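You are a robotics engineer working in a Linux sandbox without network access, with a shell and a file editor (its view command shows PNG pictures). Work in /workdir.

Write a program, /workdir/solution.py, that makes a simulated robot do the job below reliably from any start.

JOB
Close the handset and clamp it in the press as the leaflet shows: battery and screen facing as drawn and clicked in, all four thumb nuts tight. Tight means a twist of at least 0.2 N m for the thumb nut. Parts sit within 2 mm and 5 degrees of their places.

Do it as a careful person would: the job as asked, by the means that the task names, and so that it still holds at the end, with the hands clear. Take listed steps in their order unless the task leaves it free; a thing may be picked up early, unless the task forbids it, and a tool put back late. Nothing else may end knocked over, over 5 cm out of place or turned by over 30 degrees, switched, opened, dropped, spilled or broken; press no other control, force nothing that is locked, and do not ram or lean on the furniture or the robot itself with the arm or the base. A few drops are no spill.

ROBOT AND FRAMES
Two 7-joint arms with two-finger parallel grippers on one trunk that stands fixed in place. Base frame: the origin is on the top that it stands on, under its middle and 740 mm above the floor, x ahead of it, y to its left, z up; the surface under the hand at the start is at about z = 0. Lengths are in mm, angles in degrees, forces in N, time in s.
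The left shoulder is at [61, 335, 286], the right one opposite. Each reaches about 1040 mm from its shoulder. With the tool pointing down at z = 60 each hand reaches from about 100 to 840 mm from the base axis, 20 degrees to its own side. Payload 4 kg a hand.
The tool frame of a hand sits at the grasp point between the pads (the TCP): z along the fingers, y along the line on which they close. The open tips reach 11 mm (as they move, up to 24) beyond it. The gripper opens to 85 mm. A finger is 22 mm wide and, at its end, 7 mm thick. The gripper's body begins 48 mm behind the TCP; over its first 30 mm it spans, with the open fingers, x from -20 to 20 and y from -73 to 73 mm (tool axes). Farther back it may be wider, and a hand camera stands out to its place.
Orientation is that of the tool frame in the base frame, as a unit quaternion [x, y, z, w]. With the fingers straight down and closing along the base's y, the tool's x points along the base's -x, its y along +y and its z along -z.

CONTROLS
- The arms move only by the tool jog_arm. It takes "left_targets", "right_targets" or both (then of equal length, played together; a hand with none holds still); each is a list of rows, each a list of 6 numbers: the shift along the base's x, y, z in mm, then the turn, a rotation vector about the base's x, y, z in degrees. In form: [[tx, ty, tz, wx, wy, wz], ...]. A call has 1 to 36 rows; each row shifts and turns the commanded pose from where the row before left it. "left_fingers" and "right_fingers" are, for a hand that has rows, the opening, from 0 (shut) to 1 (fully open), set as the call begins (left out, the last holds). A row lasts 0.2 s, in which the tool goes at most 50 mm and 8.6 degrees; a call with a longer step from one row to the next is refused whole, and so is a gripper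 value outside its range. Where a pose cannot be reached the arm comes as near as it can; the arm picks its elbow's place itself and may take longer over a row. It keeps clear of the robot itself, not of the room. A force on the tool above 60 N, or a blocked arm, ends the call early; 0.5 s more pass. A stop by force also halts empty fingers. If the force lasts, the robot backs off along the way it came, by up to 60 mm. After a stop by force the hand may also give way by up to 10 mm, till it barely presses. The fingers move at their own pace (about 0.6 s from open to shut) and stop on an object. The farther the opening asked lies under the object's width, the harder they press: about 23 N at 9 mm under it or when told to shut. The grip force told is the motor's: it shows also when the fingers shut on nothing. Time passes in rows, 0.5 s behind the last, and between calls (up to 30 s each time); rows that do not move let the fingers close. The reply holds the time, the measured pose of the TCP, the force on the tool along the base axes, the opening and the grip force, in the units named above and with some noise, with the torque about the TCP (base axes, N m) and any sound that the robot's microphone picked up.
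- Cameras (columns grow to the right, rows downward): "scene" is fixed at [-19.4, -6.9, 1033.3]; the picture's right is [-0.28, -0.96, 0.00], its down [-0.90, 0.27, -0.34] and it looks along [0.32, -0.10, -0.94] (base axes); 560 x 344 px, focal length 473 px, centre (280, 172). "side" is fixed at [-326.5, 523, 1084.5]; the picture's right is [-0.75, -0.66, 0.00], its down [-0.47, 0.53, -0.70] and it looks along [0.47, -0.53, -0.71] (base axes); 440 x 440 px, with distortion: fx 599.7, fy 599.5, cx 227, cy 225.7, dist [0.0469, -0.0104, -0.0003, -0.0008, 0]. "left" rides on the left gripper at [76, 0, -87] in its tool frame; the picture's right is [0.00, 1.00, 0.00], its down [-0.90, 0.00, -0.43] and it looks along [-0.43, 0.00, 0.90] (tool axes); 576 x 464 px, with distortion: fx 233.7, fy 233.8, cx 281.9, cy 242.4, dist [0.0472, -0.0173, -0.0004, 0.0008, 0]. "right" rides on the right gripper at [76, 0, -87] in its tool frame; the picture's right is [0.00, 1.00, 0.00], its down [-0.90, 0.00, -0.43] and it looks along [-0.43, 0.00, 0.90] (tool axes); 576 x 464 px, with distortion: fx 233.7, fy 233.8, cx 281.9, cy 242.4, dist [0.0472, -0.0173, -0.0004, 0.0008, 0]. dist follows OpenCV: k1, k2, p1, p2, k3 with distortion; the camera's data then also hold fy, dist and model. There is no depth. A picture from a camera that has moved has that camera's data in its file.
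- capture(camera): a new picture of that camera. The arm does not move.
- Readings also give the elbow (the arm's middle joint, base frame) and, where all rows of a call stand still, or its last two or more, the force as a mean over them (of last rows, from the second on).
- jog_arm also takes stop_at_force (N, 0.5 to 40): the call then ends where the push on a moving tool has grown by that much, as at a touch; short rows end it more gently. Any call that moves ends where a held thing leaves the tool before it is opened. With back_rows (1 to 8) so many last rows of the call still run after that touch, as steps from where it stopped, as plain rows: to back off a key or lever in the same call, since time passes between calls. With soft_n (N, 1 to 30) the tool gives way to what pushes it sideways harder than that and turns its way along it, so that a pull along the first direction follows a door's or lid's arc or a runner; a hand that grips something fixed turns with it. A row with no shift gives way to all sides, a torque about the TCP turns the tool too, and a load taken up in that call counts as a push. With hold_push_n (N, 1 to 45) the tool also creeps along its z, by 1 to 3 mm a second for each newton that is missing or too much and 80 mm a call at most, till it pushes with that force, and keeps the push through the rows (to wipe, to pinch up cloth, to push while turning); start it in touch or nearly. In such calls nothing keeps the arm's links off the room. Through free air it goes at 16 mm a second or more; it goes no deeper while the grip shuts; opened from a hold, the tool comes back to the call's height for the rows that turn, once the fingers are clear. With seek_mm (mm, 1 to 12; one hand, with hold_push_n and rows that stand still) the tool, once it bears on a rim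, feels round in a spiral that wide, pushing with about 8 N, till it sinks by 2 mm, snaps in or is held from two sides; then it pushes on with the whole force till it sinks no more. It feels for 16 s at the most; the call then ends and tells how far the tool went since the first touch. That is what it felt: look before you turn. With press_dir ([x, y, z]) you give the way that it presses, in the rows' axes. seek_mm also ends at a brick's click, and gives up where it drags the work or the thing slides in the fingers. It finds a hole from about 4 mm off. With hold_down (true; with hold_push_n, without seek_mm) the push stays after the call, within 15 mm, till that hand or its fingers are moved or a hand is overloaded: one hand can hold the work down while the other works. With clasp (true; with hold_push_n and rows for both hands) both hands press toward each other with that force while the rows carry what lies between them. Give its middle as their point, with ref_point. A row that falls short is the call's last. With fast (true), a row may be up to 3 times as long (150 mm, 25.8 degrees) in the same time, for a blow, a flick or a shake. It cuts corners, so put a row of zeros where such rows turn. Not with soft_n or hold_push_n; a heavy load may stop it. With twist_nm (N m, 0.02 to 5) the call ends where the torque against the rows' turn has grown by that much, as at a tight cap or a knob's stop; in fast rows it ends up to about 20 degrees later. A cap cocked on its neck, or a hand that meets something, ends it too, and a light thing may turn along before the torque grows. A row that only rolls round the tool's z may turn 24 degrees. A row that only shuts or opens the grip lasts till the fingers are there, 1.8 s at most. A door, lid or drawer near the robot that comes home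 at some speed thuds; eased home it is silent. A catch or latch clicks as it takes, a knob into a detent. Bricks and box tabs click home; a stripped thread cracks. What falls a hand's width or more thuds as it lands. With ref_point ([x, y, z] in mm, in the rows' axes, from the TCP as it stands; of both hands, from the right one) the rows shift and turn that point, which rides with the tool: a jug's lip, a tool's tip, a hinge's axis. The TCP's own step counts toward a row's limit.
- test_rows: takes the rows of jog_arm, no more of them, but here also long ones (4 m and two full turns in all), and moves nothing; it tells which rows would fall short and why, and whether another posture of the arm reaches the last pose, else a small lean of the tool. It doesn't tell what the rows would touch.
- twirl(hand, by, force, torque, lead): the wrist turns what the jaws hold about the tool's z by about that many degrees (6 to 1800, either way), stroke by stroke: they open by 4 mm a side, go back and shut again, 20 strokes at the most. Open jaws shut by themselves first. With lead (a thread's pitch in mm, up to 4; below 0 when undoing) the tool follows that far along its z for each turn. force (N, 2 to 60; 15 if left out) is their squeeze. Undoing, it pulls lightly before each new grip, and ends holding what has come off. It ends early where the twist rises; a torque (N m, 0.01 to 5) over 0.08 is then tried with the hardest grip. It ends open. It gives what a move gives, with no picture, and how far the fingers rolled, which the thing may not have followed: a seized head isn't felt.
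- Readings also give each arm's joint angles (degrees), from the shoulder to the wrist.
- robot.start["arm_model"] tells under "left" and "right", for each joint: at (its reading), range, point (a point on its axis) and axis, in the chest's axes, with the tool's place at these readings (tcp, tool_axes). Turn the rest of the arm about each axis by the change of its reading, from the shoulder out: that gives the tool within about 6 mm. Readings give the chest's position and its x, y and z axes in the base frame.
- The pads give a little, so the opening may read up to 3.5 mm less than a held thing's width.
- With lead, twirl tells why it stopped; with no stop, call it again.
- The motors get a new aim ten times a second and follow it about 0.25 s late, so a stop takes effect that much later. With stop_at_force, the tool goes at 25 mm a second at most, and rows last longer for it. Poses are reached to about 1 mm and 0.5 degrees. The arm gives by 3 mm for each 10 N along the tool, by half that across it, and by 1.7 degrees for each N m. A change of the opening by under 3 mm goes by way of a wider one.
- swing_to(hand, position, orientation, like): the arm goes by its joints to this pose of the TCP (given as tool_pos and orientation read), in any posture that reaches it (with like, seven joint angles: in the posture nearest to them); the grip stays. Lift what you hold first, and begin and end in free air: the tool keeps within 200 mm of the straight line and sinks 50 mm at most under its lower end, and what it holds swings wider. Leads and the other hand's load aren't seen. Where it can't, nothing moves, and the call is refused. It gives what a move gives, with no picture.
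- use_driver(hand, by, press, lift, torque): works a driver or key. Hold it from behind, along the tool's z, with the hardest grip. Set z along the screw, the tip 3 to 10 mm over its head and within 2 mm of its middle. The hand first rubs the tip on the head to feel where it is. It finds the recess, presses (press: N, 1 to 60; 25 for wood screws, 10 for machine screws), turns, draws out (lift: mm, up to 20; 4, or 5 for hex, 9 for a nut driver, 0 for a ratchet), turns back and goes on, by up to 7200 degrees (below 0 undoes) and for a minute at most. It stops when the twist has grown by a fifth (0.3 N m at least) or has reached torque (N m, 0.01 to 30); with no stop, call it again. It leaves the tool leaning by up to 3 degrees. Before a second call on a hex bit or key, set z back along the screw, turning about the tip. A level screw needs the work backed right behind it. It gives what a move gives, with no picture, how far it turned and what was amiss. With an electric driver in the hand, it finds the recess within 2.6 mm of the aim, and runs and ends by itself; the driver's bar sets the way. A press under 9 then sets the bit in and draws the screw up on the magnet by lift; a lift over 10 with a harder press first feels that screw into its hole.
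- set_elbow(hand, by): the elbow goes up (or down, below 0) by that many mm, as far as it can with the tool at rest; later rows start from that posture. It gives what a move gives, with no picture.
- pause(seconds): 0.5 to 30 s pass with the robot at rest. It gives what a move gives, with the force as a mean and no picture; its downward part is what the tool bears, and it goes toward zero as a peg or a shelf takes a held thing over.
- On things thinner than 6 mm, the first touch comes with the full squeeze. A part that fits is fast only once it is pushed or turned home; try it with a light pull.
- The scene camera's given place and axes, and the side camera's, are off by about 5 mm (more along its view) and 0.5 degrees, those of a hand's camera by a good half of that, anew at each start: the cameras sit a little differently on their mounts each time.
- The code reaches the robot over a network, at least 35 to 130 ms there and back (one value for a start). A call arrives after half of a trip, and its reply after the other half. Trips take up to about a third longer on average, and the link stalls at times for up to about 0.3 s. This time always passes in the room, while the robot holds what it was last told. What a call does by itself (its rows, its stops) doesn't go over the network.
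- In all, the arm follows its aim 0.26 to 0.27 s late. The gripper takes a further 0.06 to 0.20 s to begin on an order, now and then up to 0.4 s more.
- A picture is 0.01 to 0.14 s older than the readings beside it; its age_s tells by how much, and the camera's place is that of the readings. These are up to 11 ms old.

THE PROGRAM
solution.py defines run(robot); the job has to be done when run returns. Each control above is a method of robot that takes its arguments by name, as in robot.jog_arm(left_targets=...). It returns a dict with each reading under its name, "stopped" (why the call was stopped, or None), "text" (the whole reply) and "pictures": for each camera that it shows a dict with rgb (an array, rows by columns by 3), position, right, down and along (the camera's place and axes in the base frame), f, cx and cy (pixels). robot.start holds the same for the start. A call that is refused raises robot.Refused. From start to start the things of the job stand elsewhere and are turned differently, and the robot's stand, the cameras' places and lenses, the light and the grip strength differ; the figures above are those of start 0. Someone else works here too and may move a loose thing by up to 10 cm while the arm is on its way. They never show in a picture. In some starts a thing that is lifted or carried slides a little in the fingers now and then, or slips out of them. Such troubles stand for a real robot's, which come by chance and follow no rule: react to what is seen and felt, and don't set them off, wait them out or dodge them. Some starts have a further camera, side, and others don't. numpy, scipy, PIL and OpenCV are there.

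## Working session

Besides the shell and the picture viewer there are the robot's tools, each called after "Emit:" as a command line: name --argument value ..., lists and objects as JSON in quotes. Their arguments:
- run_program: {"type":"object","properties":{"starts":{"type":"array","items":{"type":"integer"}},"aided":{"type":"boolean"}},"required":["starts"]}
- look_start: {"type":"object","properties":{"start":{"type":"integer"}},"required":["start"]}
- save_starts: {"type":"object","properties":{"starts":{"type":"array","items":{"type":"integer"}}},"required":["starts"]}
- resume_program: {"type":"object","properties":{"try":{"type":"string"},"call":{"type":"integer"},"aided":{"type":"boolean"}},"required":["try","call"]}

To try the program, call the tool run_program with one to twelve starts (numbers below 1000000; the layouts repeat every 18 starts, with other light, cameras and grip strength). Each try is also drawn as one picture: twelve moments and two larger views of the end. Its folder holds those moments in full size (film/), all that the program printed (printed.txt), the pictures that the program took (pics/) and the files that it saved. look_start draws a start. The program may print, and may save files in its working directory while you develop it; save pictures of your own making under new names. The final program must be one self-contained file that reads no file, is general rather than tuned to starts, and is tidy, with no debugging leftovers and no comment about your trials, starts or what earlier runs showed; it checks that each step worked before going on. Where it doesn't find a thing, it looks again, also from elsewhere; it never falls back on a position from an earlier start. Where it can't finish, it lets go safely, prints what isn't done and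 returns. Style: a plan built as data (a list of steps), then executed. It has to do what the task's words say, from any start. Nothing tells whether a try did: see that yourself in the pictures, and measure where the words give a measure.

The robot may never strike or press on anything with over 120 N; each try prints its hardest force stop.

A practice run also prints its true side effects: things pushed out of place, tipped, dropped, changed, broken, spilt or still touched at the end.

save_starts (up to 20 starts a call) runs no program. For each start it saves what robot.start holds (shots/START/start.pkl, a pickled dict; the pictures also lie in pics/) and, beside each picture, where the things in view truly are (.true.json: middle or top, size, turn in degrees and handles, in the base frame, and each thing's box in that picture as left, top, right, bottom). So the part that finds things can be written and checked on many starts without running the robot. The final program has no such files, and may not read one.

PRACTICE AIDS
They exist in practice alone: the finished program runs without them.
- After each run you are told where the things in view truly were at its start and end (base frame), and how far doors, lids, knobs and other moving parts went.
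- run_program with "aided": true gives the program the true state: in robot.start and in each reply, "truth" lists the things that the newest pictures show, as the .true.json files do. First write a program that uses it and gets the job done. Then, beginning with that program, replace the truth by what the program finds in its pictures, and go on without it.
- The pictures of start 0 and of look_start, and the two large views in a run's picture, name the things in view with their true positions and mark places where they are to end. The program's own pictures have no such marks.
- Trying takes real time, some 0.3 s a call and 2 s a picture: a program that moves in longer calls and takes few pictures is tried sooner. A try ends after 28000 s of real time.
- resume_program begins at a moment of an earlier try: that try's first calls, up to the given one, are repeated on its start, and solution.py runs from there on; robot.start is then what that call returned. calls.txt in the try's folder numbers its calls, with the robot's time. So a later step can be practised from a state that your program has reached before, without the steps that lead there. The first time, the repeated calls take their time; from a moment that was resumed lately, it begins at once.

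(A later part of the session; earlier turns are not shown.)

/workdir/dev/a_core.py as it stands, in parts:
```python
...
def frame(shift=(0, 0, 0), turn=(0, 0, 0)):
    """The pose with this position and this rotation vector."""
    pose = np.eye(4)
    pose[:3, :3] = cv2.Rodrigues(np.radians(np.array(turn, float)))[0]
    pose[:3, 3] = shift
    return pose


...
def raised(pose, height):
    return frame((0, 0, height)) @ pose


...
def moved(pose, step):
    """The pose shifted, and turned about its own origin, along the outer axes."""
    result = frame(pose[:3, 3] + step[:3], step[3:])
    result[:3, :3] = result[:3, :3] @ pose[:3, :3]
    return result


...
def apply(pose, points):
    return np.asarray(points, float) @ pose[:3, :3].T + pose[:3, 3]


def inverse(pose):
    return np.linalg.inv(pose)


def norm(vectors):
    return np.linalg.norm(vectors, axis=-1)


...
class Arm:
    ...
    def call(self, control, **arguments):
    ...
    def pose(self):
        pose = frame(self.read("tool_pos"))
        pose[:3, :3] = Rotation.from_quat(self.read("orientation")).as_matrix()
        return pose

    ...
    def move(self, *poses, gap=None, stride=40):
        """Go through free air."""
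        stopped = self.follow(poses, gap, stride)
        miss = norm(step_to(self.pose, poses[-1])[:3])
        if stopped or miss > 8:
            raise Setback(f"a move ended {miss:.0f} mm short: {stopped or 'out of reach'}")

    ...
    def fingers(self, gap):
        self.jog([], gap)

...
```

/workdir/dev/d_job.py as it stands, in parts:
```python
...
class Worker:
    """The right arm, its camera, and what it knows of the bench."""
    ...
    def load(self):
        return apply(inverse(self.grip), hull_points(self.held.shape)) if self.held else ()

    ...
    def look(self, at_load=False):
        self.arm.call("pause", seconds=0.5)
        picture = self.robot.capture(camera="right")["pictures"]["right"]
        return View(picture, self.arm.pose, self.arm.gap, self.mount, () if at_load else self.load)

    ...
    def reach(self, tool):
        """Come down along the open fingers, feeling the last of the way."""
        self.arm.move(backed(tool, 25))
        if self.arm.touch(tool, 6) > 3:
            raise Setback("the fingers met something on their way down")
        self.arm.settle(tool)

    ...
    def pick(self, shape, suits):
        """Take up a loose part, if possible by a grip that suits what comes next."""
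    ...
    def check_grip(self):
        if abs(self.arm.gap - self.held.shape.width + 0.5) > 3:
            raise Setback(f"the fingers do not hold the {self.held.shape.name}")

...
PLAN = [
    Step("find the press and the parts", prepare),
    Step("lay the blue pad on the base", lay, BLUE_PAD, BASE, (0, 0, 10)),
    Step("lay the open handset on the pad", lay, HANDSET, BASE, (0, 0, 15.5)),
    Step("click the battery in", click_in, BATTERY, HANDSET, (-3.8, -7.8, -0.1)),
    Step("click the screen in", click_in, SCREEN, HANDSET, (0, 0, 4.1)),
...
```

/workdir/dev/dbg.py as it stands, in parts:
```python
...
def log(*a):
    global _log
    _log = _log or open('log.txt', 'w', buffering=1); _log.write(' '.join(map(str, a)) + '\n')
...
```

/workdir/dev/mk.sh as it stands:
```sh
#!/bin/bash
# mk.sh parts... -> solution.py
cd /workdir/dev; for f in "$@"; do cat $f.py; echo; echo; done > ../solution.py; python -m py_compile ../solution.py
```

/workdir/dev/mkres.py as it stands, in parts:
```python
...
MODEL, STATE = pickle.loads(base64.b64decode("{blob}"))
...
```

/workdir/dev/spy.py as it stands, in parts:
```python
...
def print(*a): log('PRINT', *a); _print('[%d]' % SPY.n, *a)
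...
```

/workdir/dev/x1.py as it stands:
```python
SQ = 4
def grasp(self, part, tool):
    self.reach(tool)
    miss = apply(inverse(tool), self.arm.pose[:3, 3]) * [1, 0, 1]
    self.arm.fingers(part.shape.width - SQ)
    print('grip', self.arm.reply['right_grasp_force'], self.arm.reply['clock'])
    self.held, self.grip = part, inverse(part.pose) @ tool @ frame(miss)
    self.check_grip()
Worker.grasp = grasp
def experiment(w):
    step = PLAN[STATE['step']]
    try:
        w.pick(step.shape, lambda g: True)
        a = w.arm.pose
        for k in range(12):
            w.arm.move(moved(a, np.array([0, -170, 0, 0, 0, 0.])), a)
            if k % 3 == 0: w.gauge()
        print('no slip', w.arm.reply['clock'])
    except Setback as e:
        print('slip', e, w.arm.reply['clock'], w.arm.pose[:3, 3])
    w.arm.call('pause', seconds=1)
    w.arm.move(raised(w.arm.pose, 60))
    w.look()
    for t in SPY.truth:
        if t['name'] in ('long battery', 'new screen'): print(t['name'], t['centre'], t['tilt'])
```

Emit:
resume_program --try "023_start17" --call 96 --aided true

```text
start 17: the program ran to its end; ended at 215 s after 38 calls; force stops 0; side effects: sp battery is still touched; picture: runs/025_start17/film.png
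truly, at the start (base frame, mm): press base middle [345.0, -105.0, 25.0], turned -90.0 degrees; blue silicone pad middle [253.0, 39.0, 16.0], turned -94.0 degrees; red silicone pad middle [406.0, 118.0, 17.0], turned -94.0 degrees; open handset middle [400.0, 28.0, 17.0], turned -94.0 degrees; press plate middle [411.0, -375.0, 22.0], turned 100.0 degrees; stop sleeve middle [151.0, -171.0, 10.0], turned 70.0 degrees; stop sleeve middle [171.0, -275.0, 10.0], turned -125.0 degrees; stop sleeve middle [154.0, -338.0, 10.0], turned -8.0 degrees; stop sleeve middle [424.0, -280.0, 15.0], turned 142.0 degrees; long battery middle [338.0, 198.0, 16.0], turned -94.0 degrees; new screen middle [259.0, 129.0, 16.0], turned -94.0 degrees; thumb nut middle [111.0, -193.0, 8.0], turned 94.0 degrees; thumb nut middle [483.0, -185.0, 13.0], turned 118.0 degrees; thumb nut middle [197.0, -188.0, 10.0], turned 161.0 degrees; thumb nut middle [286.0, -268.0, 13.0], turned -104.0 degrees; parts board middle [353.0, -295.0, 3.0], turned -90.0 degrees
truly, at the end (base frame, mm): press base middle [345.0, -105.0, 25.0], turned -90.0 degrees; blue silicone pad middle [345.0, -105.0, 18.0], turned -90.0 degrees; red silicone pad middle [406.0, 118.0, 17.0], turned -94.0 degrees; open handset middle [345.0, -105.0, 23.0], turned -90.0 degrees; press plate middle [411.0, -375.0, 22.0], turned 100.0 degrees; stop sleeve middle [151.0, -171.0, 10.0], turned 70.0 degrees; stop sleeve middle [171.0, -275.0, 10.0], turned -125.0 degrees; stop sleeve middle [154.0, -338.0, 10.0], turned -8.0 degrees; stop sleeve middle [424.0, -280.0, 15.0], turned 142.0 degrees; long battery middle [336.0, 197.0, 123.0], turned -94.0 degrees; new screen middle [259.0, 129.0, 16.0], turned -94.0 degrees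; thumb nut middle [111.0, -193.0, 8.0], turned 94.0 degrees; thumb nut middle [483.0, -185.0, 13.0], turned 118.0 degrees; thumb nut middle [197.0, -188.0, 10.0], turned 161.0 degrees; thumb nut middle [286.0, -268.0, 13.0], turned -104.0 degrees; parts board middle [331.0, 105.0, 7.0], turned -94.0 degrees
[13] grip 16.1 173.1
[34] no slip 211.2
[38] long battery [336.0, 197.0, 123.0] 1
[38] new screen [259.0, 129.0, 16.0] 0
```

```bash
cd /workdir/dev; sed -i 's/^SQ = 4/SQ = 9/' x1.py; python mkres.py 023_start17 state096 x1.py; grep "gauge" ../runs/025_start17/log.txt | grep "^@"
```

```text
@ gauge battery change [-0.5 -0.3  0.3  0.   0.2 -0.1] at [336.  197.9  64.5] slope 0.3 err [-0.  -0.1 -0.5] yaw 0.1 ttilt 0 cpu 0.0
@ gauge battery change [ 0.2 -0.1  0.1  0.  -0.4  0.1] at [338.2 195.1  63.4] slope 0.6 err [-0.8  0.1 -0.6] yaw 0.0 ttilt 0 cpu 0.0
@ gauge battery change [-0.3 -0.   0.2  0.  -0.   0.1] at [339.8 197.   66.2] slope 0.8 err [-0.2 -0.  -0.8] yaw -0.1 ttilt 1 cpu 0.0
@ gauge battery change [ 0.2  0.2 -0.  -0.  -0.1  0.1] at [335.4 197.9  64.3] slope 0.6 err [-0.6 -0.1 -0.7] yaw -0.2 ttilt 0 cpu 0.0
```

Emit:
resume_program --try "023_start17" --call 96 --aided true

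```text
start 17: the program ran to its end; ended at 213 s after 37 calls; force stops 0; side effects: none; picture: runs/026_start17/film.png
truly, at the start (base frame, mm): press base middle [345.0, -105.0, 25.0], turned -90.0 degrees; blue silicone pad middle [253.0, 39.0, 16.0], turned -94.0 degrees; red silicone pad middle [406.0, 118.0, 17.0], turned -94.0 degrees; open handset middle [400.0, 28.0, 17.0], turned -94.0 degrees; press plate middle [411.0, -375.0, 22.0], turned 100.0 degrees; stop sleeve middle [151.0, -171.0, 10.0], turned 70.0 degrees; stop sleeve middle [171.0, -275.0, 10.0], turned -125.0 degrees; stop sleeve middle [154.0, -338.0, 10.0], turned -8.0 degrees; stop sleeve middle [424.0, -280.0, 15.0], turned 142.0 degrees; long battery middle [338.0, 198.0, 16.0], turned -94.0 degrees; new screen middle [259.0, 129.0, 16.0], turned -94.0 degrees; thumb nut middle [111.0, -193.0, 8.0], turned 94.0 degrees; thumb nut middle [483.0, -185.0, 13.0], turned 118.0 degrees; thumb nut middle [197.0, -188.0, 10.0], turned 161.0 degrees; thumb nut middle [286.0, -268.0, 13.0], turned -104.0 degrees; parts board middle [353.0, -295.0, 3.0], turned -90.0 degrees
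truly, at the end (base frame, mm): press base middle [345.0, -105.0, 25.0], turned -90.0 degrees; blue silicone pad middle [345.0, -105.0, 18.0], turned -90.0 degrees; red silicone pad middle [406.0, 118.0, 17.0], turned -94.0 degrees; open handset middle [345.0, -105.0, 23.0], turned -90.0 degrees; press plate middle [411.0, -375.0, 22.0], turned 100.0 degrees; stop sleeve middle [151.0, -171.0, 10.0], turned 70.0 degrees; stop sleeve middle [171.0, -275.0, 10.0], turned -125.0 degrees; stop sleeve middle [154.0, -338.0, 10.0], turned -8.0 degrees; stop sleeve middle [424.0, -280.0, 15.0], turned 142.0 degrees; long battery middle [369.0, 227.0, 5.0], turned 85.0 degrees; new screen middle [259.0, 129.0, 16.0], turned -94.0 degrees; thumb nut middle [111.0, -193.0, 8.0], turned 94.0 degrees; thumb nut middle [483.0, -185.0, 13.0], turned 118.0 degrees; thumb nut middle [197.0, -188.0, 10.0], turned 161.0 degrees; thumb nut middle [286.0, -268.0, 13.0], turned -104.0 degrees; parts board middle [331.0, 105.0, 7.0], turned -94.0 degrees
[13] grip 40.1 173.5
[33] slip the part slipped out of the fingers 209.1 [339.8 184.6  86.7]
[37] long battery [369.0, 227.0, 5.0] 169
[37] new screen [259.0, 129.0, 16.0] 0
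```

```bash
cd /workdir/dev; grep "gauge" ../runs/026_start17/log.txt | grep "^@"; sed -i 's/^SQ = 9/SQ = 4/; s/range(12)/range(70)/; s/k % 3 == 0/k % 10 == 9/' x1.py; python mkres.py 023_start17 state096 x1.py
```

```text
@ gauge battery change [-0.6 -0.3  0.4  0.   0.4 -0. ] at [336.9 198.6  63. ] slope 0.6 err [-0.1  0.6  0. ] yaw 0.0 ttilt 0 cpu 0.0
@ gauge battery change [-0.4 -0.1  0.3  0.  -0.1  0.1] at [338.5 196.1  63. ] slope 0.6 err [-0.5  0.1 -0. ] yaw -0.2 ttilt 0 cpu 0.0
@ gauge battery change [-0.1  0.1  0.1  0.  -0.4  0. ] at [339.6 197.1  65.3] slope 0.3 err [-0.4  0.1 -0.7] yaw 0.2 ttilt 1 cpu 0.0
@ gauge battery change [0.1 0.  0.1 0.  0.1 0.1] at [335.4 197.8  63.3] slope 0.3 err [-0.6  0.8 -0.7] yaw 0.2 ttilt 1 cpu 0.0
```

Emit:
resume_program --try "023_start17" --call 96 --aided true

```text
start 17: the program ran to its end; ended at 192 s after 23 calls; force stops 0; side effects: none; picture: runs/027_start17/film.png
truly, at the start (base frame, mm): press base middle [345.0, -105.0, 25.0], turned -90.0 degrees; blue silicone pad middle [253.0, 39.0, 16.0], turned -94.0 degrees; red silicone pad middle [406.0, 118.0, 17.0], turned -94.0 degrees; open handset middle [400.0, 28.0, 17.0], turned -94.0 degrees; press plate middle [411.0, -375.0, 22.0], turned 100.0 degrees; stop sleeve middle [151.0, -171.0, 10.0], turned 70.0 degrees; stop sleeve middle [171.0, -275.0, 10.0], turned -125.0 degrees; stop sleeve middle [154.0, -338.0, 10.0], turned -8.0 degrees; stop sleeve middle [424.0, -280.0, 15.0], turned 142.0 degrees; long battery middle [338.0, 198.0, 16.0], turned -94.0 degrees; new screen middle [259.0, 129.0, 16.0], turned -94.0 degrees; thumb nut middle [111.0, -193.0, 8.0], turned 94.0 degrees; thumb nut middle [483.0, -185.0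, 13.0], turned 118.0 degrees; thumb nut middle [197.0, -188.0, 10.0], turned 161.0 degrees; thumb nut middle [286.0, -268.0, 13.0], turned -104.0 degrees; parts board middle [353.0, -295.0, 3.0], turned -90.0 degrees
truly, at the end (base frame, mm): press base middle [345.0, -105.0, 25.0], turned -90.0 degrees; blue silicone pad middle [345.0, -105.0, 18.0], turned -90.0 degrees; red silicone pad middle [406.0, 118.0, 17.0], turned -94.0 degrees; open handset middle [345.0, -105.0, 23.0], turned -90.0 degrees; press plate middle [411.0, -375.0, 22.0], turned 100.0 degrees; stop sleeve middle [151.0, -171.0, 10.0], turned 70.0 degrees; stop sleeve middle [171.0, -275.0, 10.0], turned -125.0 degrees; stop sleeve middle [154.0, -338.0, 10.0], turned -8.0 degrees; stop sleeve middle [424.0, -280.0, 15.0], turned 142.0 degrees; long battery middle [337.0, 100.0, 21.0], turned -94.0 degrees; new screen middle [259.0, 129.0, 16.0], turned -94.0 degrees; thumb nut middle [111.0, -193.0, 8.0], turned 94.0 degrees; thumb nut middle [483.0, -185.0, 13.0], turned 118.0 degrees; thumb nut middle [197.0, -188.0, 10.0], turned 161.0 degrees; thumb nut middle [286.0, -268.0, 13.0], turned -104.0 degrees; parts board middle [331.0, 105.0, 7.0], turned -94.0 degrees
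[12] grip 15.9 172.1
[19] slip the part slipped out of the fingers 188.6 [337.9  77.8  87. ]
[23] long battery [337.0, 100.0, 21.0] 1
[23] new screen [259.0, 129.0, 16.0] 0
```

```bash
cd /workdir/dev; python - <<'E'
from vw import *
import re
for r in sorted(glob.glob('/workdir/runs/02[23]_start*')):
    out=[]
    for l in open(r+'/log.txt'):
        m=re.match(r'@ gauge (.*) change \[(.*?)\]',l)
        if m:
            c=np.array(m[2].split(),float)
            if norm(c[:3])>2.2 or norm(c[3:])>2.5: out.append('%s %s'%(m[1],c))
    F=[]
    for f in sorted(glob.glob(r+'/v*.pkl'))[:30]:
        p=pickle.load(open(f,'rb'))
        if p['tag'].startswith('gauge'): F.append(p['read']['right_grasp_force'])
    print(r[-11:],F[:4],out)
E
```

```text
/022_start0 [20.5, 18.3, 23.2] []
/022_start1 [37.2, 31.1, 33.6] []
022_start10 [16.9, 16.6, 20.9, 20.8] []
022_start11 [24.7, 19.9, 23.9, 24.0] []
022_start12 [23.4, 19.7, 22.8] []
022_start17 [40.1, 33.4, 40.3] []
/022_start3 [] []
/022_start4 [40.2, 33.3, 39.9, 40.1] []
/022_start5 [37.0, 32.0, 37.4, 37.0] []
/022_start6 [26.0, 22.1, 26.4, 26.6] []
/022_start8 [17.1, 16.6, 16.8] []
/022_start9 [37.8, 38.1, 38.1, 38.1] []
/023_start0 [] []
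/023_start1 [37.3, 30.7, 37.6] []
023_start12 [] []
023_start13 [27.6, 23.7, 28.5, 28.9] []
023_start14 [35.3, 29.2, 35.5] []
023_start15 [26.2, 22.3, 27.1, 22.2] []
023_start16 [35.0, 29.6, 35.6] ['open handset [ 0.2  0.7  2.4 -0.2  0.1  0.1]']
023_start17 [40.5, 33.3] []
/023_start2 [36.8, 30.9, 37.0, 37.1] []
/023_start3 [40.1, 33.5, 40.5, 32.2] []
/023_start7 [35.4, 29.2, 35.0, 29.4] []
/023_start9 [38.8, 38.8, 38.1] []
```

```bash
cd /workdir/dev; cat > x1.py <<'E'
SQ = 5
def grasp(self, part, tool):
    tool = raised(tool, -6.3)
    self.reach(tool)
    miss = apply(inverse(tool), self.arm.pose[:3, 3]) * [1, 0, 1]
    self.arm.fingers(part.shape.width - SQ)
    print('grip', self.arm.reply['right_grasp_force'], self.arm.reply['clock'])
    self.held, self.grip = part, inverse(part.pose) @ tool @ frame(miss)
    self.check_grip()
Worker.grasp = grasp
def experiment(w):
    step = PLAN[STATE['step']]
    try:
        w.pick(step.shape, lambda g: True)
        a = w.arm.pose
        for k in range(40):
            w.arm.move(moved(a, np.array([0, -170, 0, 0, 0, 0.])), a)
            if k % 2: continue
            w.look()
            t = [t for t in SPY.truth if t['name'] == 'long battery'][0]
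            print(w.arm.reply['clock'], t['centre'] - w.arm.pose[:3, 3], t['tilt'])
        print('no slip', w.arm.reply['clock'])
    except Setback as e:
        print('slip', e, w.arm.reply['clock'], w.arm.pose[:3, 3])
    w.arm.call('pause', seconds=1)
    w.arm.move(raised(w.arm.pose, 60))
    w.look()
    for t in SPY.truth:
        if t['name'] in ('long battery', 'new screen'): print(t['name'], t['centre'], t['tilt'])
E
python mkres.py 023_start17 state096 x1.py
```

```text
(no output)
```

Emit:
resume_program --try "023_start17" --call 96 --aided true

```text
start 17: the program ran to its end; ended at 316 s after 103 calls; force stops 0; side effects: sp battery is still touched; picture: runs/028_start17/film.png
truly, at the start (base frame, mm): press base middle [345.0, -105.0, 25.0], turned -90.0 degrees; blue silicone pad middle [253.0, 39.0, 16.0], turned -94.0 degrees; red silicone pad middle [406.0, 118.0, 17.0], turned -94.0 degrees; open handset middle [400.0, 28.0, 17.0], turned -94.0 degrees; press plate middle [411.0, -375.0, 22.0], turned 100.0 degrees; stop sleeve middle [151.0, -171.0, 10.0], turned 70.0 degrees; stop sleeve middle [171.0, -275.0, 10.0], turned -125.0 degrees; stop sleeve middle [154.0, -338.0, 10.0], turned -8.0 degrees; stop sleeve middle [424.0, -280.0, 15.0], turned 142.0 degrees; long battery middle [338.0, 198.0, 16.0], turned -94.0 degrees; new screen middle [259.0, 129.0, 16.0], turned -94.0 degrees; thumb nut middle [111.0, -193.0, 8.0], turned 94.0 degrees; thumb nut middle [483.0, -185.0, 13.0], turned 118.0 degrees; thumb nut middle [197.0, -188.0, 10.0], turned 161.0 degrees; thumb nut middle [286.0, -268.0, 13.0], turned -104.0 degrees; parts board middle [353.0, -295.0, 3.0], turned -90.0 degrees
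truly, at the end (base frame, mm): press base middle [345.0, -105.0, 25.0], turned -90.0 degrees; blue silicone pad middle [345.0, -105.0, 18.0], turned -90.0 degrees; red silicone pad middle [406.0, 118.0, 17.0], turned -94.0 degrees; open handset middle [345.0, -105.0, 23.0], turned -90.0 degrees; press plate middle [411.0, -375.0, 22.0], turned 100.0 degrees; stop sleeve middle [151.0, -171.0, 10.0], turned 70.0 degrees; stop sleeve middle [171.0, -275.0, 10.0], turned -125.0 degrees; stop sleeve middle [154.0, -338.0, 10.0], turned -8.0 degrees; stop sleeve middle [424.0, -280.0, 15.0], turned 142.0 degrees; long battery middle [335.0, 198.0, 129.0], turned -94.0 degrees; new screen middle [259.0, 129.0, 16.0], turned -94.0 degrees; thumb nut middle [111.0, -193.0, 8.0], turned 94.0 degrees; thumb nut middle [483.0, -185.0, 13.0], turned 118.0 degrees; thumb nut middle [197.0, -188.0, 10.0], turned 161.0 degrees; thumb nut middle [286.0, -268.0, 13.0], turned -104.0 degrees; parts board middle [331.0, 105.0, 7.0], turned -94.0 degrees
[18] grip 20.1 177.2
[22] 182.2 [ -1.2  -0.3 -18.3] 1
[26] 188.8 [ -1.4   0.  -18.6] 1
[30] 196.2 [ -0.9   0.2 -18.9] 1
[34] 202.7 [ -1.7   0.2 -18.5] 1
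[38] 209.3 [ -1.7   0.2 -18.3] 1
[42] 215.9 [ -0.9   0.5 -19.1] 1
[46] 222.6 [ -1.    0.  -18.6] 1
[50] 229.2 [ -1.2   0.5 -18.8] 1
[54] 236.0 [ -1.3   0.5 -18.5] 1
[58] 242.7 [ -1.5  -0.4 -18.6] 1
[62] 249.3 [ -2.1   0.5 -18.2] 2
[66] 256.1 [ -1.4   0.4 -18.9] 2
[70] 262.6 [ -1.4  -0.1 -18.2] 1
[74] 269.0 [ -1.5   0.5 -18.5] 1
[78] 275.7 [ -1.9  -0.4 -18.7] 2
[82] 282.5 [ -1.2   0.5 -18.9] 1
[86] 288.9 [ -1.4   0.4 -19.1] 2
[90] 295.6 [ -1.2  -0.3 -19. ] 2
[94] 302.2 [ -1.    0.2 -19.2] 2
[98] 308.9 [ -2.   -0.2 -19.2] 2
[99] no slip 311.7
[103] long battery [335.0, 198.0, 129.0] 2
[103] new screen [259.0, 129.0, 16.0] 0
```

```bash
cd /workdir/dev; sed -i "s/t\['name'\] == 'long battery'/NAMES.get(t['name']) is step.shape/; s/\[0, -170, 0, 0, 0, 0.\]/[0, -130, 0, 0, 0, 0.]/; s/^SQ = 5/SQ = 9/" x1.py; python mkres.py 023_start16 state115 x1.py; ls ../runs/023_start2/state*| head -6
```

```text
../runs/023_start2/state000.pkl
../runs/023_start2/state053.pkl
../runs/023_start2/state070.pkl
../runs/023_start2/state089.pkl
../runs/023_start2/state122.pkl
../runs/023_start2/state152.pkl
```

Emit:
resume_program --try "023_start16" --call 115 --aided true

```text
start 16: the program ran to its end; ended at 205 s after 22 calls; force stops 0; side effects: sp screen is still touched; picture: runs/029_start16/film.png
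truly, at the start (base frame, mm): press base middle [345.0, -405.0, 25.0], turned -90.0 degrees; blue silicone pad middle [237.0, -261.0, 16.0], turned -91.0 degrees; red silicone pad middle [386.0, -174.0, 17.0], turned -91.0 degrees; open handset middle [384.0, -264.0, 17.0], turned -91.0 degrees; press plate middle [418.0, -648.0, 22.0], turned 93.0 degrees; stop sleeve middle [132.0, -579.0, 10.0], turned -157.0 degrees; stop sleeve middle [451.0, -361.0, 10.0], turned 92.0 degrees; stop sleeve middle [185.0, -608.0, 10.0], turned -86.0 degrees; stop sleeve middle [143.0, -436.0, 10.0], turned 88.0 degrees; long battery middle [313.0, -97.0, 16.0], turned -91.0 degrees; new screen middle [239.0, -171.0, 16.0], turned -91.0 degrees; thumb nut middle [303.0, -510.0, 13.0], turned 33.0 degrees; thumb nut middle [99.0, -679.0, 8.0], turned -4.0 degrees; thumb nut middle [111.0, -500.0, 8.0], turned 114.0 degrees; thumb nut middle [210.0, -432.0, 8.0], turned -59.0 degrees; yellow polishing cloth middle [137.0, -954.0, 14.0], its own corners [[160.0, -939.0, 1.0], [153.0, -1043.0, 1.0], [219.0, -1009.0, 30.0], [139.0, -811.0, 1.0]], 29% lying open
truly, at the end (base frame, mm): press base middle [345.0, -405.0, 25.0], turned -90.0 degrees; blue silicone pad middle [346.0, -405.0, 18.0], turned -90.0 degrees; red silicone pad middle [386.0, -174.0, 17.0], turned -91.0 degrees; open handset middle [345.0, -405.0, 23.0], turned -90.0 degrees; press plate middle [418.0, -648.0, 22.0], turned 93.0 degrees; stop sleeve middle [132.0, -579.0, 10.0], turned -157.0 degrees; stop sleeve middle [451.0, -361.0, 10.0], turned 92.0 degrees; stop sleeve middle [185.0, -608.0, 10.0], turned -86.0 degrees; stop sleeve middle [143.0, -436.0, 10.0], turned 88.0 degrees; long battery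 middle [341.0, -413.0, 24.0], turned -90.0 degrees; new screen middle [242.0, -252.0, 126.0], turned -91.0 degrees; thumb nut middle [303.0, -510.0, 13.0], turned 33.0 degrees; thumb nut middle [99.0, -679.0, 8.0], turned -4.0 degrees; thumb nut middle [111.0, -500.0, 8.0], turned 114.0 degrees; thumb nut middle [210.0, -432.0, 8.0], turned -59.0 degrees; parts board middle [311.0, -190.0, 7.0], turned -91.0 degrees
[16] grip 26.3 197.9
[18] slip a move ended 79 mm short: out of reach 201.5 [ 242.4 -251.7   82.6]
[22] long battery [341.0, -413.0, 24.0] 0
[22] new screen [242.0, -252.0, 126.0] 2
```

```bash
cd /workdir/dev; tail -12 ../runs/029_start16/log.txt | cut -c1-260; sed -i "s/\[0, -130, 0, 0, 0, 0.\]/[130, 0, 0, 0, 0, 0.]/" x1.py; python mkres.py 023_start16 state115 x1.py
```

```text
  #16 jog_a targ=1 fing=50 t198/23 [238.6, -172.0, 27.2] h-1.3 tilt2.5 gap58.8 F[-1  0  0] Tz0.01 J[ 35  31  -5 143   8   8 -48] E[ 238 -211  646] 
PRINT grip 26.3 197.9
  #17 jog_a targ=2 t199/25 [241.7, -172.3, 82.5] h-0.8 tilt2.5 gap58.8 F[-1  1 -1] Tz-0.02 J[ 30  19 -11 139   5  24 -45] E[ 183 -265  682] 
@ pick  cpu 0.3
  #18 jog_a targ=8 t202/29 [242.4, -251.7, 82.6] h-0.7 tilt2.6 gap58.8 F[-1  1  0] Tz0.00 J[-25  29 -61 145  49  32 -79] E[ 241 -422  658] 
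PRINT slip a move ended 79 mm short: out of reach 201.5 [ 242.4 -251.7   82.6]
  #19 pause seco=1 t203/31 [242.4, -251.7, 82.7] h-0.7 tilt2.6 gap58.8 F[0 0 0] Tz-0.01 J[-25  29 -61 145  49  32 -79] E[ 238 -423  657] 
  #20 jog_a targ=2 t204/32 [242.4, -252.1, 141.2] h-0.7 tilt2.6 gap58.8 F[ 0  1 -1] Tz-0.01 J[-45  24 -84 139  32  45 -63] E[ 169 -456  673] 
  #21 pause seco=0.5 t205/34 [242.3, -252.0, 141.1] h-0.7 tilt2.6 gap58.8 F[ 1  0 -1] Tz0.04 J[-45  24 -84 139  32  45 -63] E[ 168 -455  674] 
  #22 capture v003 
PRINT long battery [341.0, -413.0, 24.0] 0
PRINT new screen [242.0, -252.0, 126.0] 2
```

Emit:
resume_program --try "023_start16" --call 115 --aided true

```text
start 16: the program ran to its end; ended at 314 s after 99 calls; force stops 0; side effects: sp screen is still touched; picture: runs/030_start16/film.png
truly, at the start (base frame, mm): press base middle [345.0, -405.0, 25.0], turned -90.0 degrees; blue silicone pad middle [237.0, -261.0, 16.0], turned -91.0 degrees; red silicone pad middle [386.0, -174.0, 17.0], turned -91.0 degrees; open handset middle [384.0, -264.0, 17.0], turned -91.0 degrees; press plate middle [418.0, -648.0, 22.0], turned 93.0 degrees; stop sleeve middle [132.0, -579.0, 10.0], turned -157.0 degrees; stop sleeve middle [451.0, -361.0, 10.0], turned 92.0 degrees; stop sleeve middle [185.0, -608.0, 10.0], turned -86.0 degrees; stop sleeve middle [143.0, -436.0, 10.0], turned 88.0 degrees; long battery middle [313.0, -97.0, 16.0], turned -91.0 degrees; new screen middle [239.0, -171.0, 16.0], turned -91.0 degrees; thumb nut middle [303.0, -510.0, 13.0], turned 33.0 degrees; thumb nut middle [99.0, -679.0, 8.0], turned -4.0 degrees; thumb nut middle [111.0, -500.0, 8.0], turned 114.0 degrees; thumb nut middle [210.0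, -432.0, 8.0], turned -59.0 degrees; yellow polishing cloth middle [137.0, -954.0, 14.0], its own corners [[160.0, -939.0, 1.0], [153.0, -1043.0, 1.0], [219.0, -1009.0, 30.0], [139.0, -811.0, 1.0]], 29% lying open
truly, at the end (base frame, mm): press base middle [345.0, -405.0, 25.0], turned -90.0 degrees; blue silicone pad middle [346.0, -405.0, 18.0], turned -90.0 degrees; red silicone pad middle [386.0, -174.0, 17.0], turned -91.0 degrees; open handset middle [345.0, -405.0, 23.0], turned -90.0 degrees; press plate middle [418.0, -648.0, 22.0], turned 93.0 degrees; stop sleeve middle [132.0, -579.0, 10.0], turned -157.0 degrees; stop sleeve middle [451.0, -361.0, 10.0], turned 92.0 degrees; stop sleeve middle [185.0, -608.0, 10.0], turned -86.0 degrees; stop sleeve middle [143.0, -436.0, 10.0], turned 88.0 degrees; long battery middle [341.0, -413.0, 24.0], turned -90.0 degrees; new screen middle [242.0, -173.0, 126.0], turned -91.0 degrees; thumb nut middle [303.0, -510.0, 13.0], turned 33.0 degrees; thumb nut middle [99.0, -679.0, 8.0], turned -4.0 degrees; thumb nut middle [111.0, -500.0, 8.0], turned 114.0 degrees; thumb nut middle [210.0, -432.0, 8.0], turned -59.0 degrees; parts board middle [311.0, -190.0, 7.0], turned -91.0 degrees
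[14] grip 35.4 196.9
[18] 201.2 [ -0.3  -0.3 -12.1] 0
[22] 206.8 [ -0.1  -0.1 -12.1] 0
[26] 212.4 [ -0.9   0.  -12. ] 0
[30] 218.0 [ -0.5   0.5 -12.7] 0
[34] 223.5 [ -1.    0.2 -12.8] 0
[38] 229.3 [  0.1  -0.2 -14.9] 3
[42] 234.9 [ -0.5  -0.1 -14.6] 2
[46] 240.5 [  0.2   0.  -15.1] 2
[50] 246.1 [ -0.5  -0.4 -14.3] 2
[54] 251.6 [ -0.5   0.  -14.8] 2
[58] 257.2 [ -0.2  -0.3 -14.5] 2
[62] 262.8 [  0.    0.5 -14.5] 2
[66] 268.4 [ -0.4  -0.2 -14.9] 2
[70] 273.9 [  0.   -0.5 -14.4] 2
[74] 279.5 [ -0.5   0.3 -14.8] 2
[78] 285.1 [ -0.6   0.6 -14.4] 2
[82] 290.8 [  0.2   0.2 -14.7] 2
[86] 296.4 [  0.   -0.3 -15.2] 2
[90] 302.1 [ -0.2   0.1 -15.8] 3
[94] 307.7 [  0.5   0.  -15.7] 3
[95] no slip 309.9
[99] long battery [341.0, -413.0, 24.0] 0
[99] new screen [242.0, -173.0, 126.0] 3
```

```bash
cd /workdir/dev; python - <<'E'
import glob,re,collections
D=collections.defaultdict(list)
for r in sorted(glob.glob('/workdir/runs/02[23]_start*')):
    cur=None
    for l in open(r+'/log.txt'):
        if l.startswith('==='): cur=l[4:].split('  (')[0]; D[cur].append([])
        m=re.match(r'@ lower short (\S+)',l)
        if m: D[cur][-1].append(m[1])
        if 'seek=' in l: D[cur][-1].append('S')
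        if 'snap' in l and 'heard' in l: D[cur][-1].append('!')
        if 'hold=6' in l: D[cur][-1].append('r')
for k,v in D.items():
    if 'lay' in k or 'click' in k: print(k,' | '.join(' '.join(x) for x in v)); print()
E
```

```text
lay the blue pad on the base 6.7 S 0.2 | 0.6 | 14.7 S 0.7 | 14.5 S 0.2 | 14.3 S 0.4 | -0.1 | 0.1 | 14.4 S 0.4 | 15.1 S 0.8 | 14.2 S 0.1 | 1.1 | 0.6 | -0.2 | 13.8 S 0.7 | 3.8 S 0.8 | 0.4 | 0.7 | 13.9 S -0.1 | 1.2 | 14.6 S 0.4 | 1.3 | 14.1 S 0.7 | 8.0 S 0.9 | 1.7 S 1.2

lay the open handset on the pad 3.8 S -1.5 | -0.1 | 9.9 S -0.7 | 4.9 S -0.6 | 5.0 S -0.7 | 0.1 | 9.6 S -0.7 | -0.2 | 0.5 | -0.4 | 9.7 S 3.7 10.6 S -0.4 | -0.0 | -0.4 | 5.2 S -0.7 | 9.3 S 0.0 | 4.5 S -0.5 | 10.2 S 1.4 | -0.3 | 0.1 | -0.2 | -0.3 | 4.8 S -0.6 | 0.4 | 0.3

click the battery in 3.0 | 3.4 ! 3.2 3.0 3.0 | 3.6 ! 3.3 3.2 3.1 | 3.9 ! 3.0 3.2 3.0 | 3.7 ! 3.2 3.2 3.2 | ! 3.6 | 3.6 ! 2.9 3.1 2.9 | 3.2 ! 3.2 3.0 2.9 | 4.1 ! 3.1 2.8 3.0 | 3.7 ! 2.9 3.2 3.1 | 3.4 ! 3.1 3.0 2.9 | 3.7 ! 3.2 2.8 3.1 | 3.9 ! 3.2 3.0 3.2 | 5.3 S 2.9 5.3 r r r 4.6 r r r 4.4 r r r | 3.8 4.1 r ! r 3.1 2.9 | 4.2 ! 3.3 3.1 3.1 | 5.5 S 3.4 3.6 ! 3.1 2.9 2.8 | 4.2 ! 3.2 3.1 3.1 | 3.9 ! 3.0 3.1 3.0 |  | 4.8 ! 3.1 3.0 2.9 | 3.8 ! 2.9 3.1 2.9 | 4.2 ! 3.1 3.2 2.7 | 5.2 S 5.0 S 3.6

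click the screen in ! 0.1 2.9 2.9 2.9 | ! 0.1 2.8 2.8 2.7 | ! 0.3 3.1 3.0 3.0 | 5.4 S ! 0.6 2.8 2.6 2.6 | 5.2 S ! 0.4 2.7 2.8 2.8 | ! 0.4 3.1 2.9 3.0 | ! 0.7 2.9 2.8 2.8 | ! 0.3 3.1 2.9 2.9 | ! 0.6 2.9 2.7 2.7 | 4.0 ! 2.8 2.8 2.8 | 4.2 ! 3.0 2.7 2.9 | 2.5 ! 2.9 2.8 2.7 | ! 0.2 3.0 2.8 2.9 | ! 0.4 2.8 2.7 2.8 | ! 0.0 3.0 2.8 2.9 |  | ! 0.3 2.9 2.8 2.7 | 0.0 ! 2.9 2.8 2.7 | ! 0.1 2.8 2.8 2.8

lay the red pad on the screen 0.7 | 0.3 | 1.8 S -0.2 | 0.7 | 1.8 S 0.6 | -0.1 | 2.1 S 0.5 | 0.8 | 2.9 S -1.1 | 1.4 | 0.2 | 1.1 | 1.6 S 0.5 | 1.6 S 0.2 | 1.2 | 1.0 | 1.1 | 0.9

lay the clear plate on 2.9 S 1.6 0.6 | 1.1 | 0.4 | 1.3 | 1.2 | 0.9 | 0.5 | 1.1 | 2.3 S 1.2 | 15.6 S 0.9 | 0.3 | 1.3 | 1.2 | 0.6
```

```bash
cd /workdir/dev; cp a_core.py a_core.bak; cp b_parts.py b_parts.bak; cp c_see.py c_see.bak; cp d_job.py d_job.bak
grep -h "fing=16 \|fing=17 \|fing=19 " ../runs/023_start{2,3,7,13,14}/log.txt | grep -o "fing=[0-9]* \|gap[0-9.]*" | paste - - | sort | uniq -c | sort -k2 | head -30; grep -A14 "^@ survey" ../runs/023_start16/log.txt | grep "screen \["; cat p11.py; sed -n '/=== lay the clear/,/=== screw on nut 2/p' ../runs/023_start2/log.txt | sed -E 's/ J\[[^]]*\] E\[[^]]*\]//' | cut -c1-210
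```

```text
      1 fing=16 	gap15.3
      1 fing=16 	gap16.0
      1 fing=16 	gap23.8
      2 fing=16 	gap24.0
      4 fing=16 	gap24.1
      1 fing=16 	gap24.2
      2 fing=16 	gap24.3
      1 fing=16 	gap24.6
      1 fing=16 	gap25.0
      1 fing=16 	gap25.2
      3 fing=16 	gap25.3
      2 fing=16 	gap25.5
      1 fing=16 	gap25.7
      1 fing=16 	gap25.8
      5 fing=16 	gap25.9
      1 fing=16 	gap26.0
      2 fing=16 	gap26.1
      1 fing=16 	gap26.2
      1 fing=19 	gap27.6
      1 fing=19 	gap28.0
      1 fing=19 	gap28.1
      1 fing=19 	gap28.2
      1 fing=19 	gap28.3
@    screen [ 238.6 -171.7   16. ] slope 0 score 0.87 n6
@    screen [ 262.  -221.6   18.2] slope 2 score 0.88 n4
@    screen [ 297.2 -319.2   13.5] slope 12 score 0.90 n6
@    screen [ 297.2 -319.4   13.7] slope 12 score 0.91 n6
from ds import *
from multiprocessing import Pool
def one(s):
    V=views(s); P=truths(s); out=[]; found=[]; t=time.time()
    st=pickle.load(open(RUNS[s]+'/start.pkl','rb')); fixed=TRUNK+[column(Chain(st,'right').shoulder,94,340)]
    for sh in (BASE,BLUE_PAD,HANDSET,BATTERY,SCREEN,RED_PAD,PLATE,NUT,SLEEVE):
        solids=fixed+[x for p in found for x in p.solids()]
        def vacant(pt): return pt[0]>-25 and all(x.distance(np.r_[pt[:2],x.pose[2,3]])>3 for x in solids if x.pose[2,3]<60 or x is fixed[-1]) and (not found or pt[0]<found[0].position[0]+175 and pt[1]<found[0].position[1]+(200 if sh.bore else 400))
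        F=find(sh,V[:9] if sh is not BASE else V[:5],sh.count+1,lambda p:float(vacant(p)),LOOKS[sh].levels)
        if len(F)>sh.count: print(s,'EXTRA',sh.name,F[-1].position,round(F[-1].score,2),round(slope(F[-1].pose)),len(F[-1].views))
        F=F[:sh.count]; found+=F; T=[p for p in P if p.shape is sh]
        for f in F:
            p=min(T,key=lambda p:norm(p.position-f.position)); e=step_to(p.pose,f.pose)
            hv=[v for v in V[9:] if v.tag.endswith(sh.name) and norm(apply(inverse(v.tool),f.position)[:2])<14]
            h=measure(sh,f.pose,f.views+hv[:1],LOOKS[sh].levels); h.pose=fit(sh,h.pose,hv[:1],(3,3,0,0,0,0 if sh.bore else 3),(3,2,1.5)) if hv else h.pose; eh=step_to(p.pose,h.pose)
            out.append((s,sh.name,e,eh,f.score,len(f.views),p.tilt,slope(f.pose),slope(h.pose),score(sh,h.pose,hv[0]) if hv else -1,f.position))
        if len(F)<len(T): print(s,'MISSING',sh.name,[p.position for p in T if all(norm(p.position-f.position)>10 for f in F)])
    return out,time.time()-t
if __name__=='__main__':
    R=Pool(2).map(one,range(18)); print('time',np.mean([r[1] for r in R])); R=[x for r in R for x in r[0]]
    for n in dict.fromkeys(r[1] for r in R):
        A=[r for r in R if r[1]==n]; good=[r for r in A if norm(r[2][:3])<4 and r[6]<3 and r[7]<1]
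        for r in A:
            if not any(r is g for g in good) or (n in('open handset','battery','screen') and abs(r[2][5])>3): print('    ODD',r[0],r[1],r[10],r[2][:3],'score %.2f n%d tilt %d/%.0f/%.0f hover %.2f'%r[4:10])
        E=np.array([r[2] for r in good]); H=np.array([r[3] for r in good]); E[:,5]=(E[:,5]+90)%180-90; H[:,5]=(H[:,5]+90)%180-90; k=[0,1,2,5]
        print(n,len(good),'survey',E[:,k].mean(0),E[:,k].std(0),'hover',H[:,k].mean(0),H[:,k].std(0),'minscore',np.sort([r[4] for r in good])[:3],np.sort([r[9] for r in good if r[9]>=0])[:4])
=== lay the clear plate on  (call 258, t 348)
  #259 jog_a targ=12 fing=40 t352/535 [423.7, -287.3, 97.4] h0.5 tilt0.5 gap39.9 F[ 0  0 -1] Tz0.05 
  #260 pause seco=0.5 t353/535 [424.0, -287.7, 97.5] h0.3 tilt0.4 gap39.9 F[-1 -1 -1] Tz-0.02 
  #261 capture v043 confirm clear plate
@ confirm clear plate at [ 423. -290.    9.] slope 0.0 err [0. 0. 0.] yaw -0.0 ttilt 0 cpu 0.1
  #262 jog_a targ=1 t354/536 [422.6, -290.9, 74.2] h-0.2 tilt0.4 gap39.9 F[1 1 0] Tz0.00 
  #263 jog_a targ=5 stop=6 t355/537 [423.0, -289.3, 50.1] h-0.2 tilt0.4 gap39.9 F[0 0 0] Tz-0.03 
  #264 jog_a targ=1 t356/538 [423.0, -290.3, 50.4] h0.3 tilt0.4 gap39.9 F[0 1 0] Tz-0.03 
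  #265 jog_a targ=1 t357/538 [423.7, -290.2, 48.7] h-0.2 tilt0.4 gap39.9 F[1 0 1] Tz0.00 
  #266 jog_a targ=1 t358/539 [422.4, -290.0, 49.5] h-0.2 tilt0.4 gap39.9 F[0 0 0] Tz0.00 
  #267 jog_a targ=1 t358/539 [423.5, -289.7, 49.7] h0.3 tilt0.3 gap39.9 F[ 0  0 -1] Tz0.02 
  #268 jog_a targ=1 fing=19 t360/541 [423.3, -289.7, 49.4] h0.3 tilt0.3 gap28.3 F[0 0 0] Tz-0.02 
  #269 jog_a targ=2 t361/542 [422.4, -289.8, 97.6] h-0.2 tilt0.3 gap28.3 F[ 0  0 -3] Tz-0.01 
@ pick  cpu 0.5
  #270 jog_a targ=6 t362/543 [345.8, -103.0, 135.6] h0.1 tilt0.2 gap28.3 F[ 1  0 -2] Tz0.01 
  #271 pause seco=0.5 t364/544 [346.1, -103.5, 135.4] h0.1 tilt0.2 gap28.3 F[ 0  1 -2] Tz0.04 
  #272 capture v044 gauge clear plate
@ gauge clear plate change [ 0.3  0.1 -1.  -0.1  0.2  0.4] at [ 346.  -103.7   95.7] slope 0.4 err [-0.   0.3  0.7] yaw -0.3 ttilt 0 cpu 0.0
  #273 jog_a targ=1 t364/546 [345.5, -106.1, 95.6] h0.5 tilt0.5 gap28.3 F[ 0  0 -2] Tz0.00 
  #274 jog_a targ=1 t365/547 [344.8, -105.3, 97.1] h0.6 tilt0.5 gap28.3 F[ 0  0 -2] Tz0.01 
  #275 jog_a targ=1 t366/547 [344.8, -105.0, 97.5] h0.6 tilt0.4 gap28.3 F[ 0 -1 -2] Tz-0.02 
  #276 jog_a targ=1 t367/548 [344.2, -104.7, 96.7] h0.6 tilt0.4 gap28.3 F[ 1  0 -2] Tz-0.02 
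  #277 jog_a targ=1 t368/549 [344.9, -105.9, 96.3] h0.1 tilt0.6 gap28.3 F[ 0  0 -2] Tz0.00 
  #278 jog_a targ=1 t368/550 [345.0, -104.4, 96.3] h0.6 tilt0.1 gap28.3 F[ 1  0 -2] Tz0.01 
  #279 jog_a targ=1 t369/551 [344.7, -104.6, 96.8] h0.6 tilt0.5 gap28.3 F[ 0  0 -2] Tz-0.01 
@ bring  cpu 0.5
  #280 jog_a targ=8 stop=7 t371/554 [344.3, -105.0, 80.0] h0.6 tilt0.4 gap28.3 F[ 0  0 -2] Tz0.00 stopped in row 8 (right hand): the force on the tool changed by as much as was asked; the commanded pose now l
@ lower short 1.3 cpu 0.0
  #281 jog_a targ=1 fing=36 t372/555 [344.6, -104.7, 80.0] h0.6 tilt0.4 gap35.9 F[0 0 0] Tz-0.01 
  #282 jog_a targ=2 t373/555 [345.2, -105.3, 128.8] h0.6 tilt0.5 gap35.9 F[0 0 1] Tz-0.04 
  #283 pause seco=0.5 t374/556 [345.1, -105.3, 128.3] h0.6 tilt0.6 gap35.9 F[0 1 0] Tz0.01 
  #284 capture v045 inspect clear plate
@   measure score 0.33 err [-0.2 -0.6  0.   0.   0.   0.4]
@ inspect clear plate off [-0.2 -0.6  0.   0.   0.   0.4] at [ 344.4 -105.6   39. ] slope 0.0 err [-0.6 -0.6  0. ] yaw 0.5 ttilt 0 cpu 0.0
=== screw on nut 1  (call 284, t 374)
  #285 jog_a targ=8 fing=44 t377/559 [183.4, -81.6, 73.9] h60.0 tilt0.1 gap44.1 F[0 0 0] Tz-0.04 
  #286 pause seco=0.5 t378/560 [183.8, -81.6, 74.2] h59.8 tilt0.1 gap44.1 F[0 0 0] Tz0.02 
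  #287 capture v046 confirm thumb nut
@ confirm thumb nut at [183.8 -82.3   7.5] slope 0.0 err [-1.2 -0.3  0. ] yaw 0.0 ttilt 0 cpu 0.2
  #288 jog_a targ=1 t379/562 [182.9, -82.4, 53.6] h60.2 tilt0.2 gap44.1 F[-1 -1  0] Tz0.00 
  #289 jog_a targ=6 stop=6 t381/563 [183.6, -82.3, 27.7] h59.7 tilt0.3 gap44.1 F[-1  0  0] Tz-0.01 
  #290 jog_a targ=1 fing=16 t382/564 [183.6, -82.3, 27.6] h59.7 tilt0.3 gap25.9 F[-1  0  0] Tz0.01 
  #291 jog_a targ=2 t383/567 [184.1, -83.6, 77.0] h60.1 tilt0.3 gap25.9 F[0 0 0] Tz-0.02 
@ pick  cpu 0.5
  #292 jog_a targ=6 t385/569 [397.4, -55.2, 124.7] h45.0 tilt0.1 gap25.9 F[-1  0 -1] Tz0.00 
  #293 pause seco=0.5 t386/570 [397.9, -54.9, 125.0] h45.0 tilt0.3 gap25.9 F[ 0  0 -1] Tz0.00 
  #294 capture v047 gauge thumb nut
@ gauge thumb nut change [-0.4  0.  -0.   0.  -0.   0. ] at [397.7 -55.1 104.8] slope 0.2 err [-1.3 -1.1  0.3] yaw 0.0 ttilt 2 cpu 0.0
  #295 jog_a targ=2 t387/572 [395.7, -57.3, 80.0] h45.0 tilt0.1 gap25.9 F[0 0 0] Tz0.00 
  #296 jog_a targ=1 t388/573 [396.8, -57.4, 80.1] h45.0 tilt0.0 gap25.9 F[ 0  0 -1] Tz0.02 
  #297 jog_a targ=1 t389/574 [396.5, -56.1, 81.5] h45.0 tilt0.0 gap25.9 F[0 0 1] Tz-0.04 
  #298 jog_a targ=1 t390/575 [396.9, -57.3, 80.3] h45.0 tilt0.0 gap25.9 F[ 0 -1  0] Tz-0.01 
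  #299 jog_a targ=1 t390/576 [396.9, -56.1, 80.1] h45.6 tilt0.0 gap25.9 F[ 1  0 -1] Tz0.01 
  #300 jog_a targ=1 t391/577 [396.6, -57.3, 81.0] h45.2 tilt0.1 gap25.9 F[ 0  1 -1] Tz0.02 
  #301 jog_a targ=1 t392/578 [396.6, -56.1, 81.2] h45.0 tilt0.5 gap25.9 F[0 0 0] Tz0.00 
@ bring  cpu 0.6
  #302 jog_a targ=4 stop=4 t393/579 [396.9, -56.7, 77.1] h45.0 tilt0.5 gap25.9 F[0 0 1] Tz-0.01 stopped in row 3 (right hand): the force on the tool changed by as much as was asked; the commanded pose now l
@ lower short 2.4 cpu 0.0
  #303 jog_a targ=3 hold=5 seek=4 pres=[0, 0, -1] t410/605 [396.6, -57.2, 76.6] h45.0 tilt1.2 gap25.3 F[5 5 1] Tz-0.08 the right tool went since the first touch: [-0.3, -0.5, -0.4]
  #304 jog_a targ=6 hold=3 t413/611 [394.9, -55.7, 76.0] h-44.3 tilt1.7 gap24.1 F[ 3 10  2] Tz0.05 
  #305 jog_a targ=8 stop=4 t414/613 [395.0, -55.7, 76.0] h-44.2 tilt1.8 gap24.1 F[2 1 1] Tz-0.01 stopped in row 3 (right hand): the force on the tool changed by as much as was asked; the commanded pose now l
  #306 jog_a targ=1 fing=34 t415/614 [394.9, -55.8, 75.8] h-44.3 tilt1.7 gap33.4 F[ 0 -1  0] Tz-0.02 
  #307 jog_a targ=2 t416/615 [394.9, -56.6, 125.3] h-44.2 tilt1.8 gap33.4 F[-1  0 -1] Tz-0.03 
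  #308 jog_a targ=12 fing=36 t420/618 [396.9, -55.7, 124.3] h45.4 tilt0.2 gap35.9 F[-1  0  0] Tz0.00 
  #309 jog_a targ=1 t421/619 [397.7, -56.1, 103.1] h44.7 tilt0.3 gap35.9 F[0 0 1] Tz0.02 
  #310 jog_a targ=6 stop=6 t422/620 [394.9, -57.5, 76.0] h45.2 tilt0.2 gap35.9 F[-1  0  0] Tz-0.05 
  #311 jog_a targ=1 t423/621 [396.7, -57.6, 76.0] h45.2 tilt0.4 gap35.9 F[0 0 0] Tz-0.01 
  #312 jog_a targ=1 t424/621 [396.8, -56.3, 77.0] h45.2 tilt0.3 gap35.9 F[0 0 0] Tz-0.01 
  #313 jog_a targ=1 t425/622 [396.6, -56.5, 76.9] h45.2 tilt0.2 gap35.9 F[ 0 -1  0] Tz0.00 
KEYS ['stopped', 'text', 'clock', 'chest position', 'chest axes', 'fingers rolled', 'strokes', 'truth', 'pictures']
  #314 twirl by=1080 lead=1.0 torq=0.08 t489/707 [397.2, -57.1, 74.1] h-175.1 tilt0.6 gap35.9 F[-2  1  0] Tz0.01 fingers rolled: 940.0 | strokes: 6
  #315 twirl by=1080 lead=1.0 torq=0.08 t560/809 [397.4, -56.8, 72.0] h-175.3 tilt0.5 gap37.3 F[-1  0  0] Tz-0.01 fingers rolled: 900.0 | strokes: 6
  #316 twirl by=1080 lead=1.0 torq=0.08 t598/854 [397.7, -56.8, 71.9] h-3.3 tilt0.4 gap36.1 F[0 1 1] Tz-0.03 fingers rolled: 244.0 | strokes: 4 | stopped: the twist at the wrist rose to the torque asked for
  #317 jog_a targ=2 t599/855 [399.0, -57.4, 120.7] h-3.3 tilt0.4 gap36.1 F[0 0 0] Tz0.00 
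=== screw on nut 2  (call 317, t 599)
```

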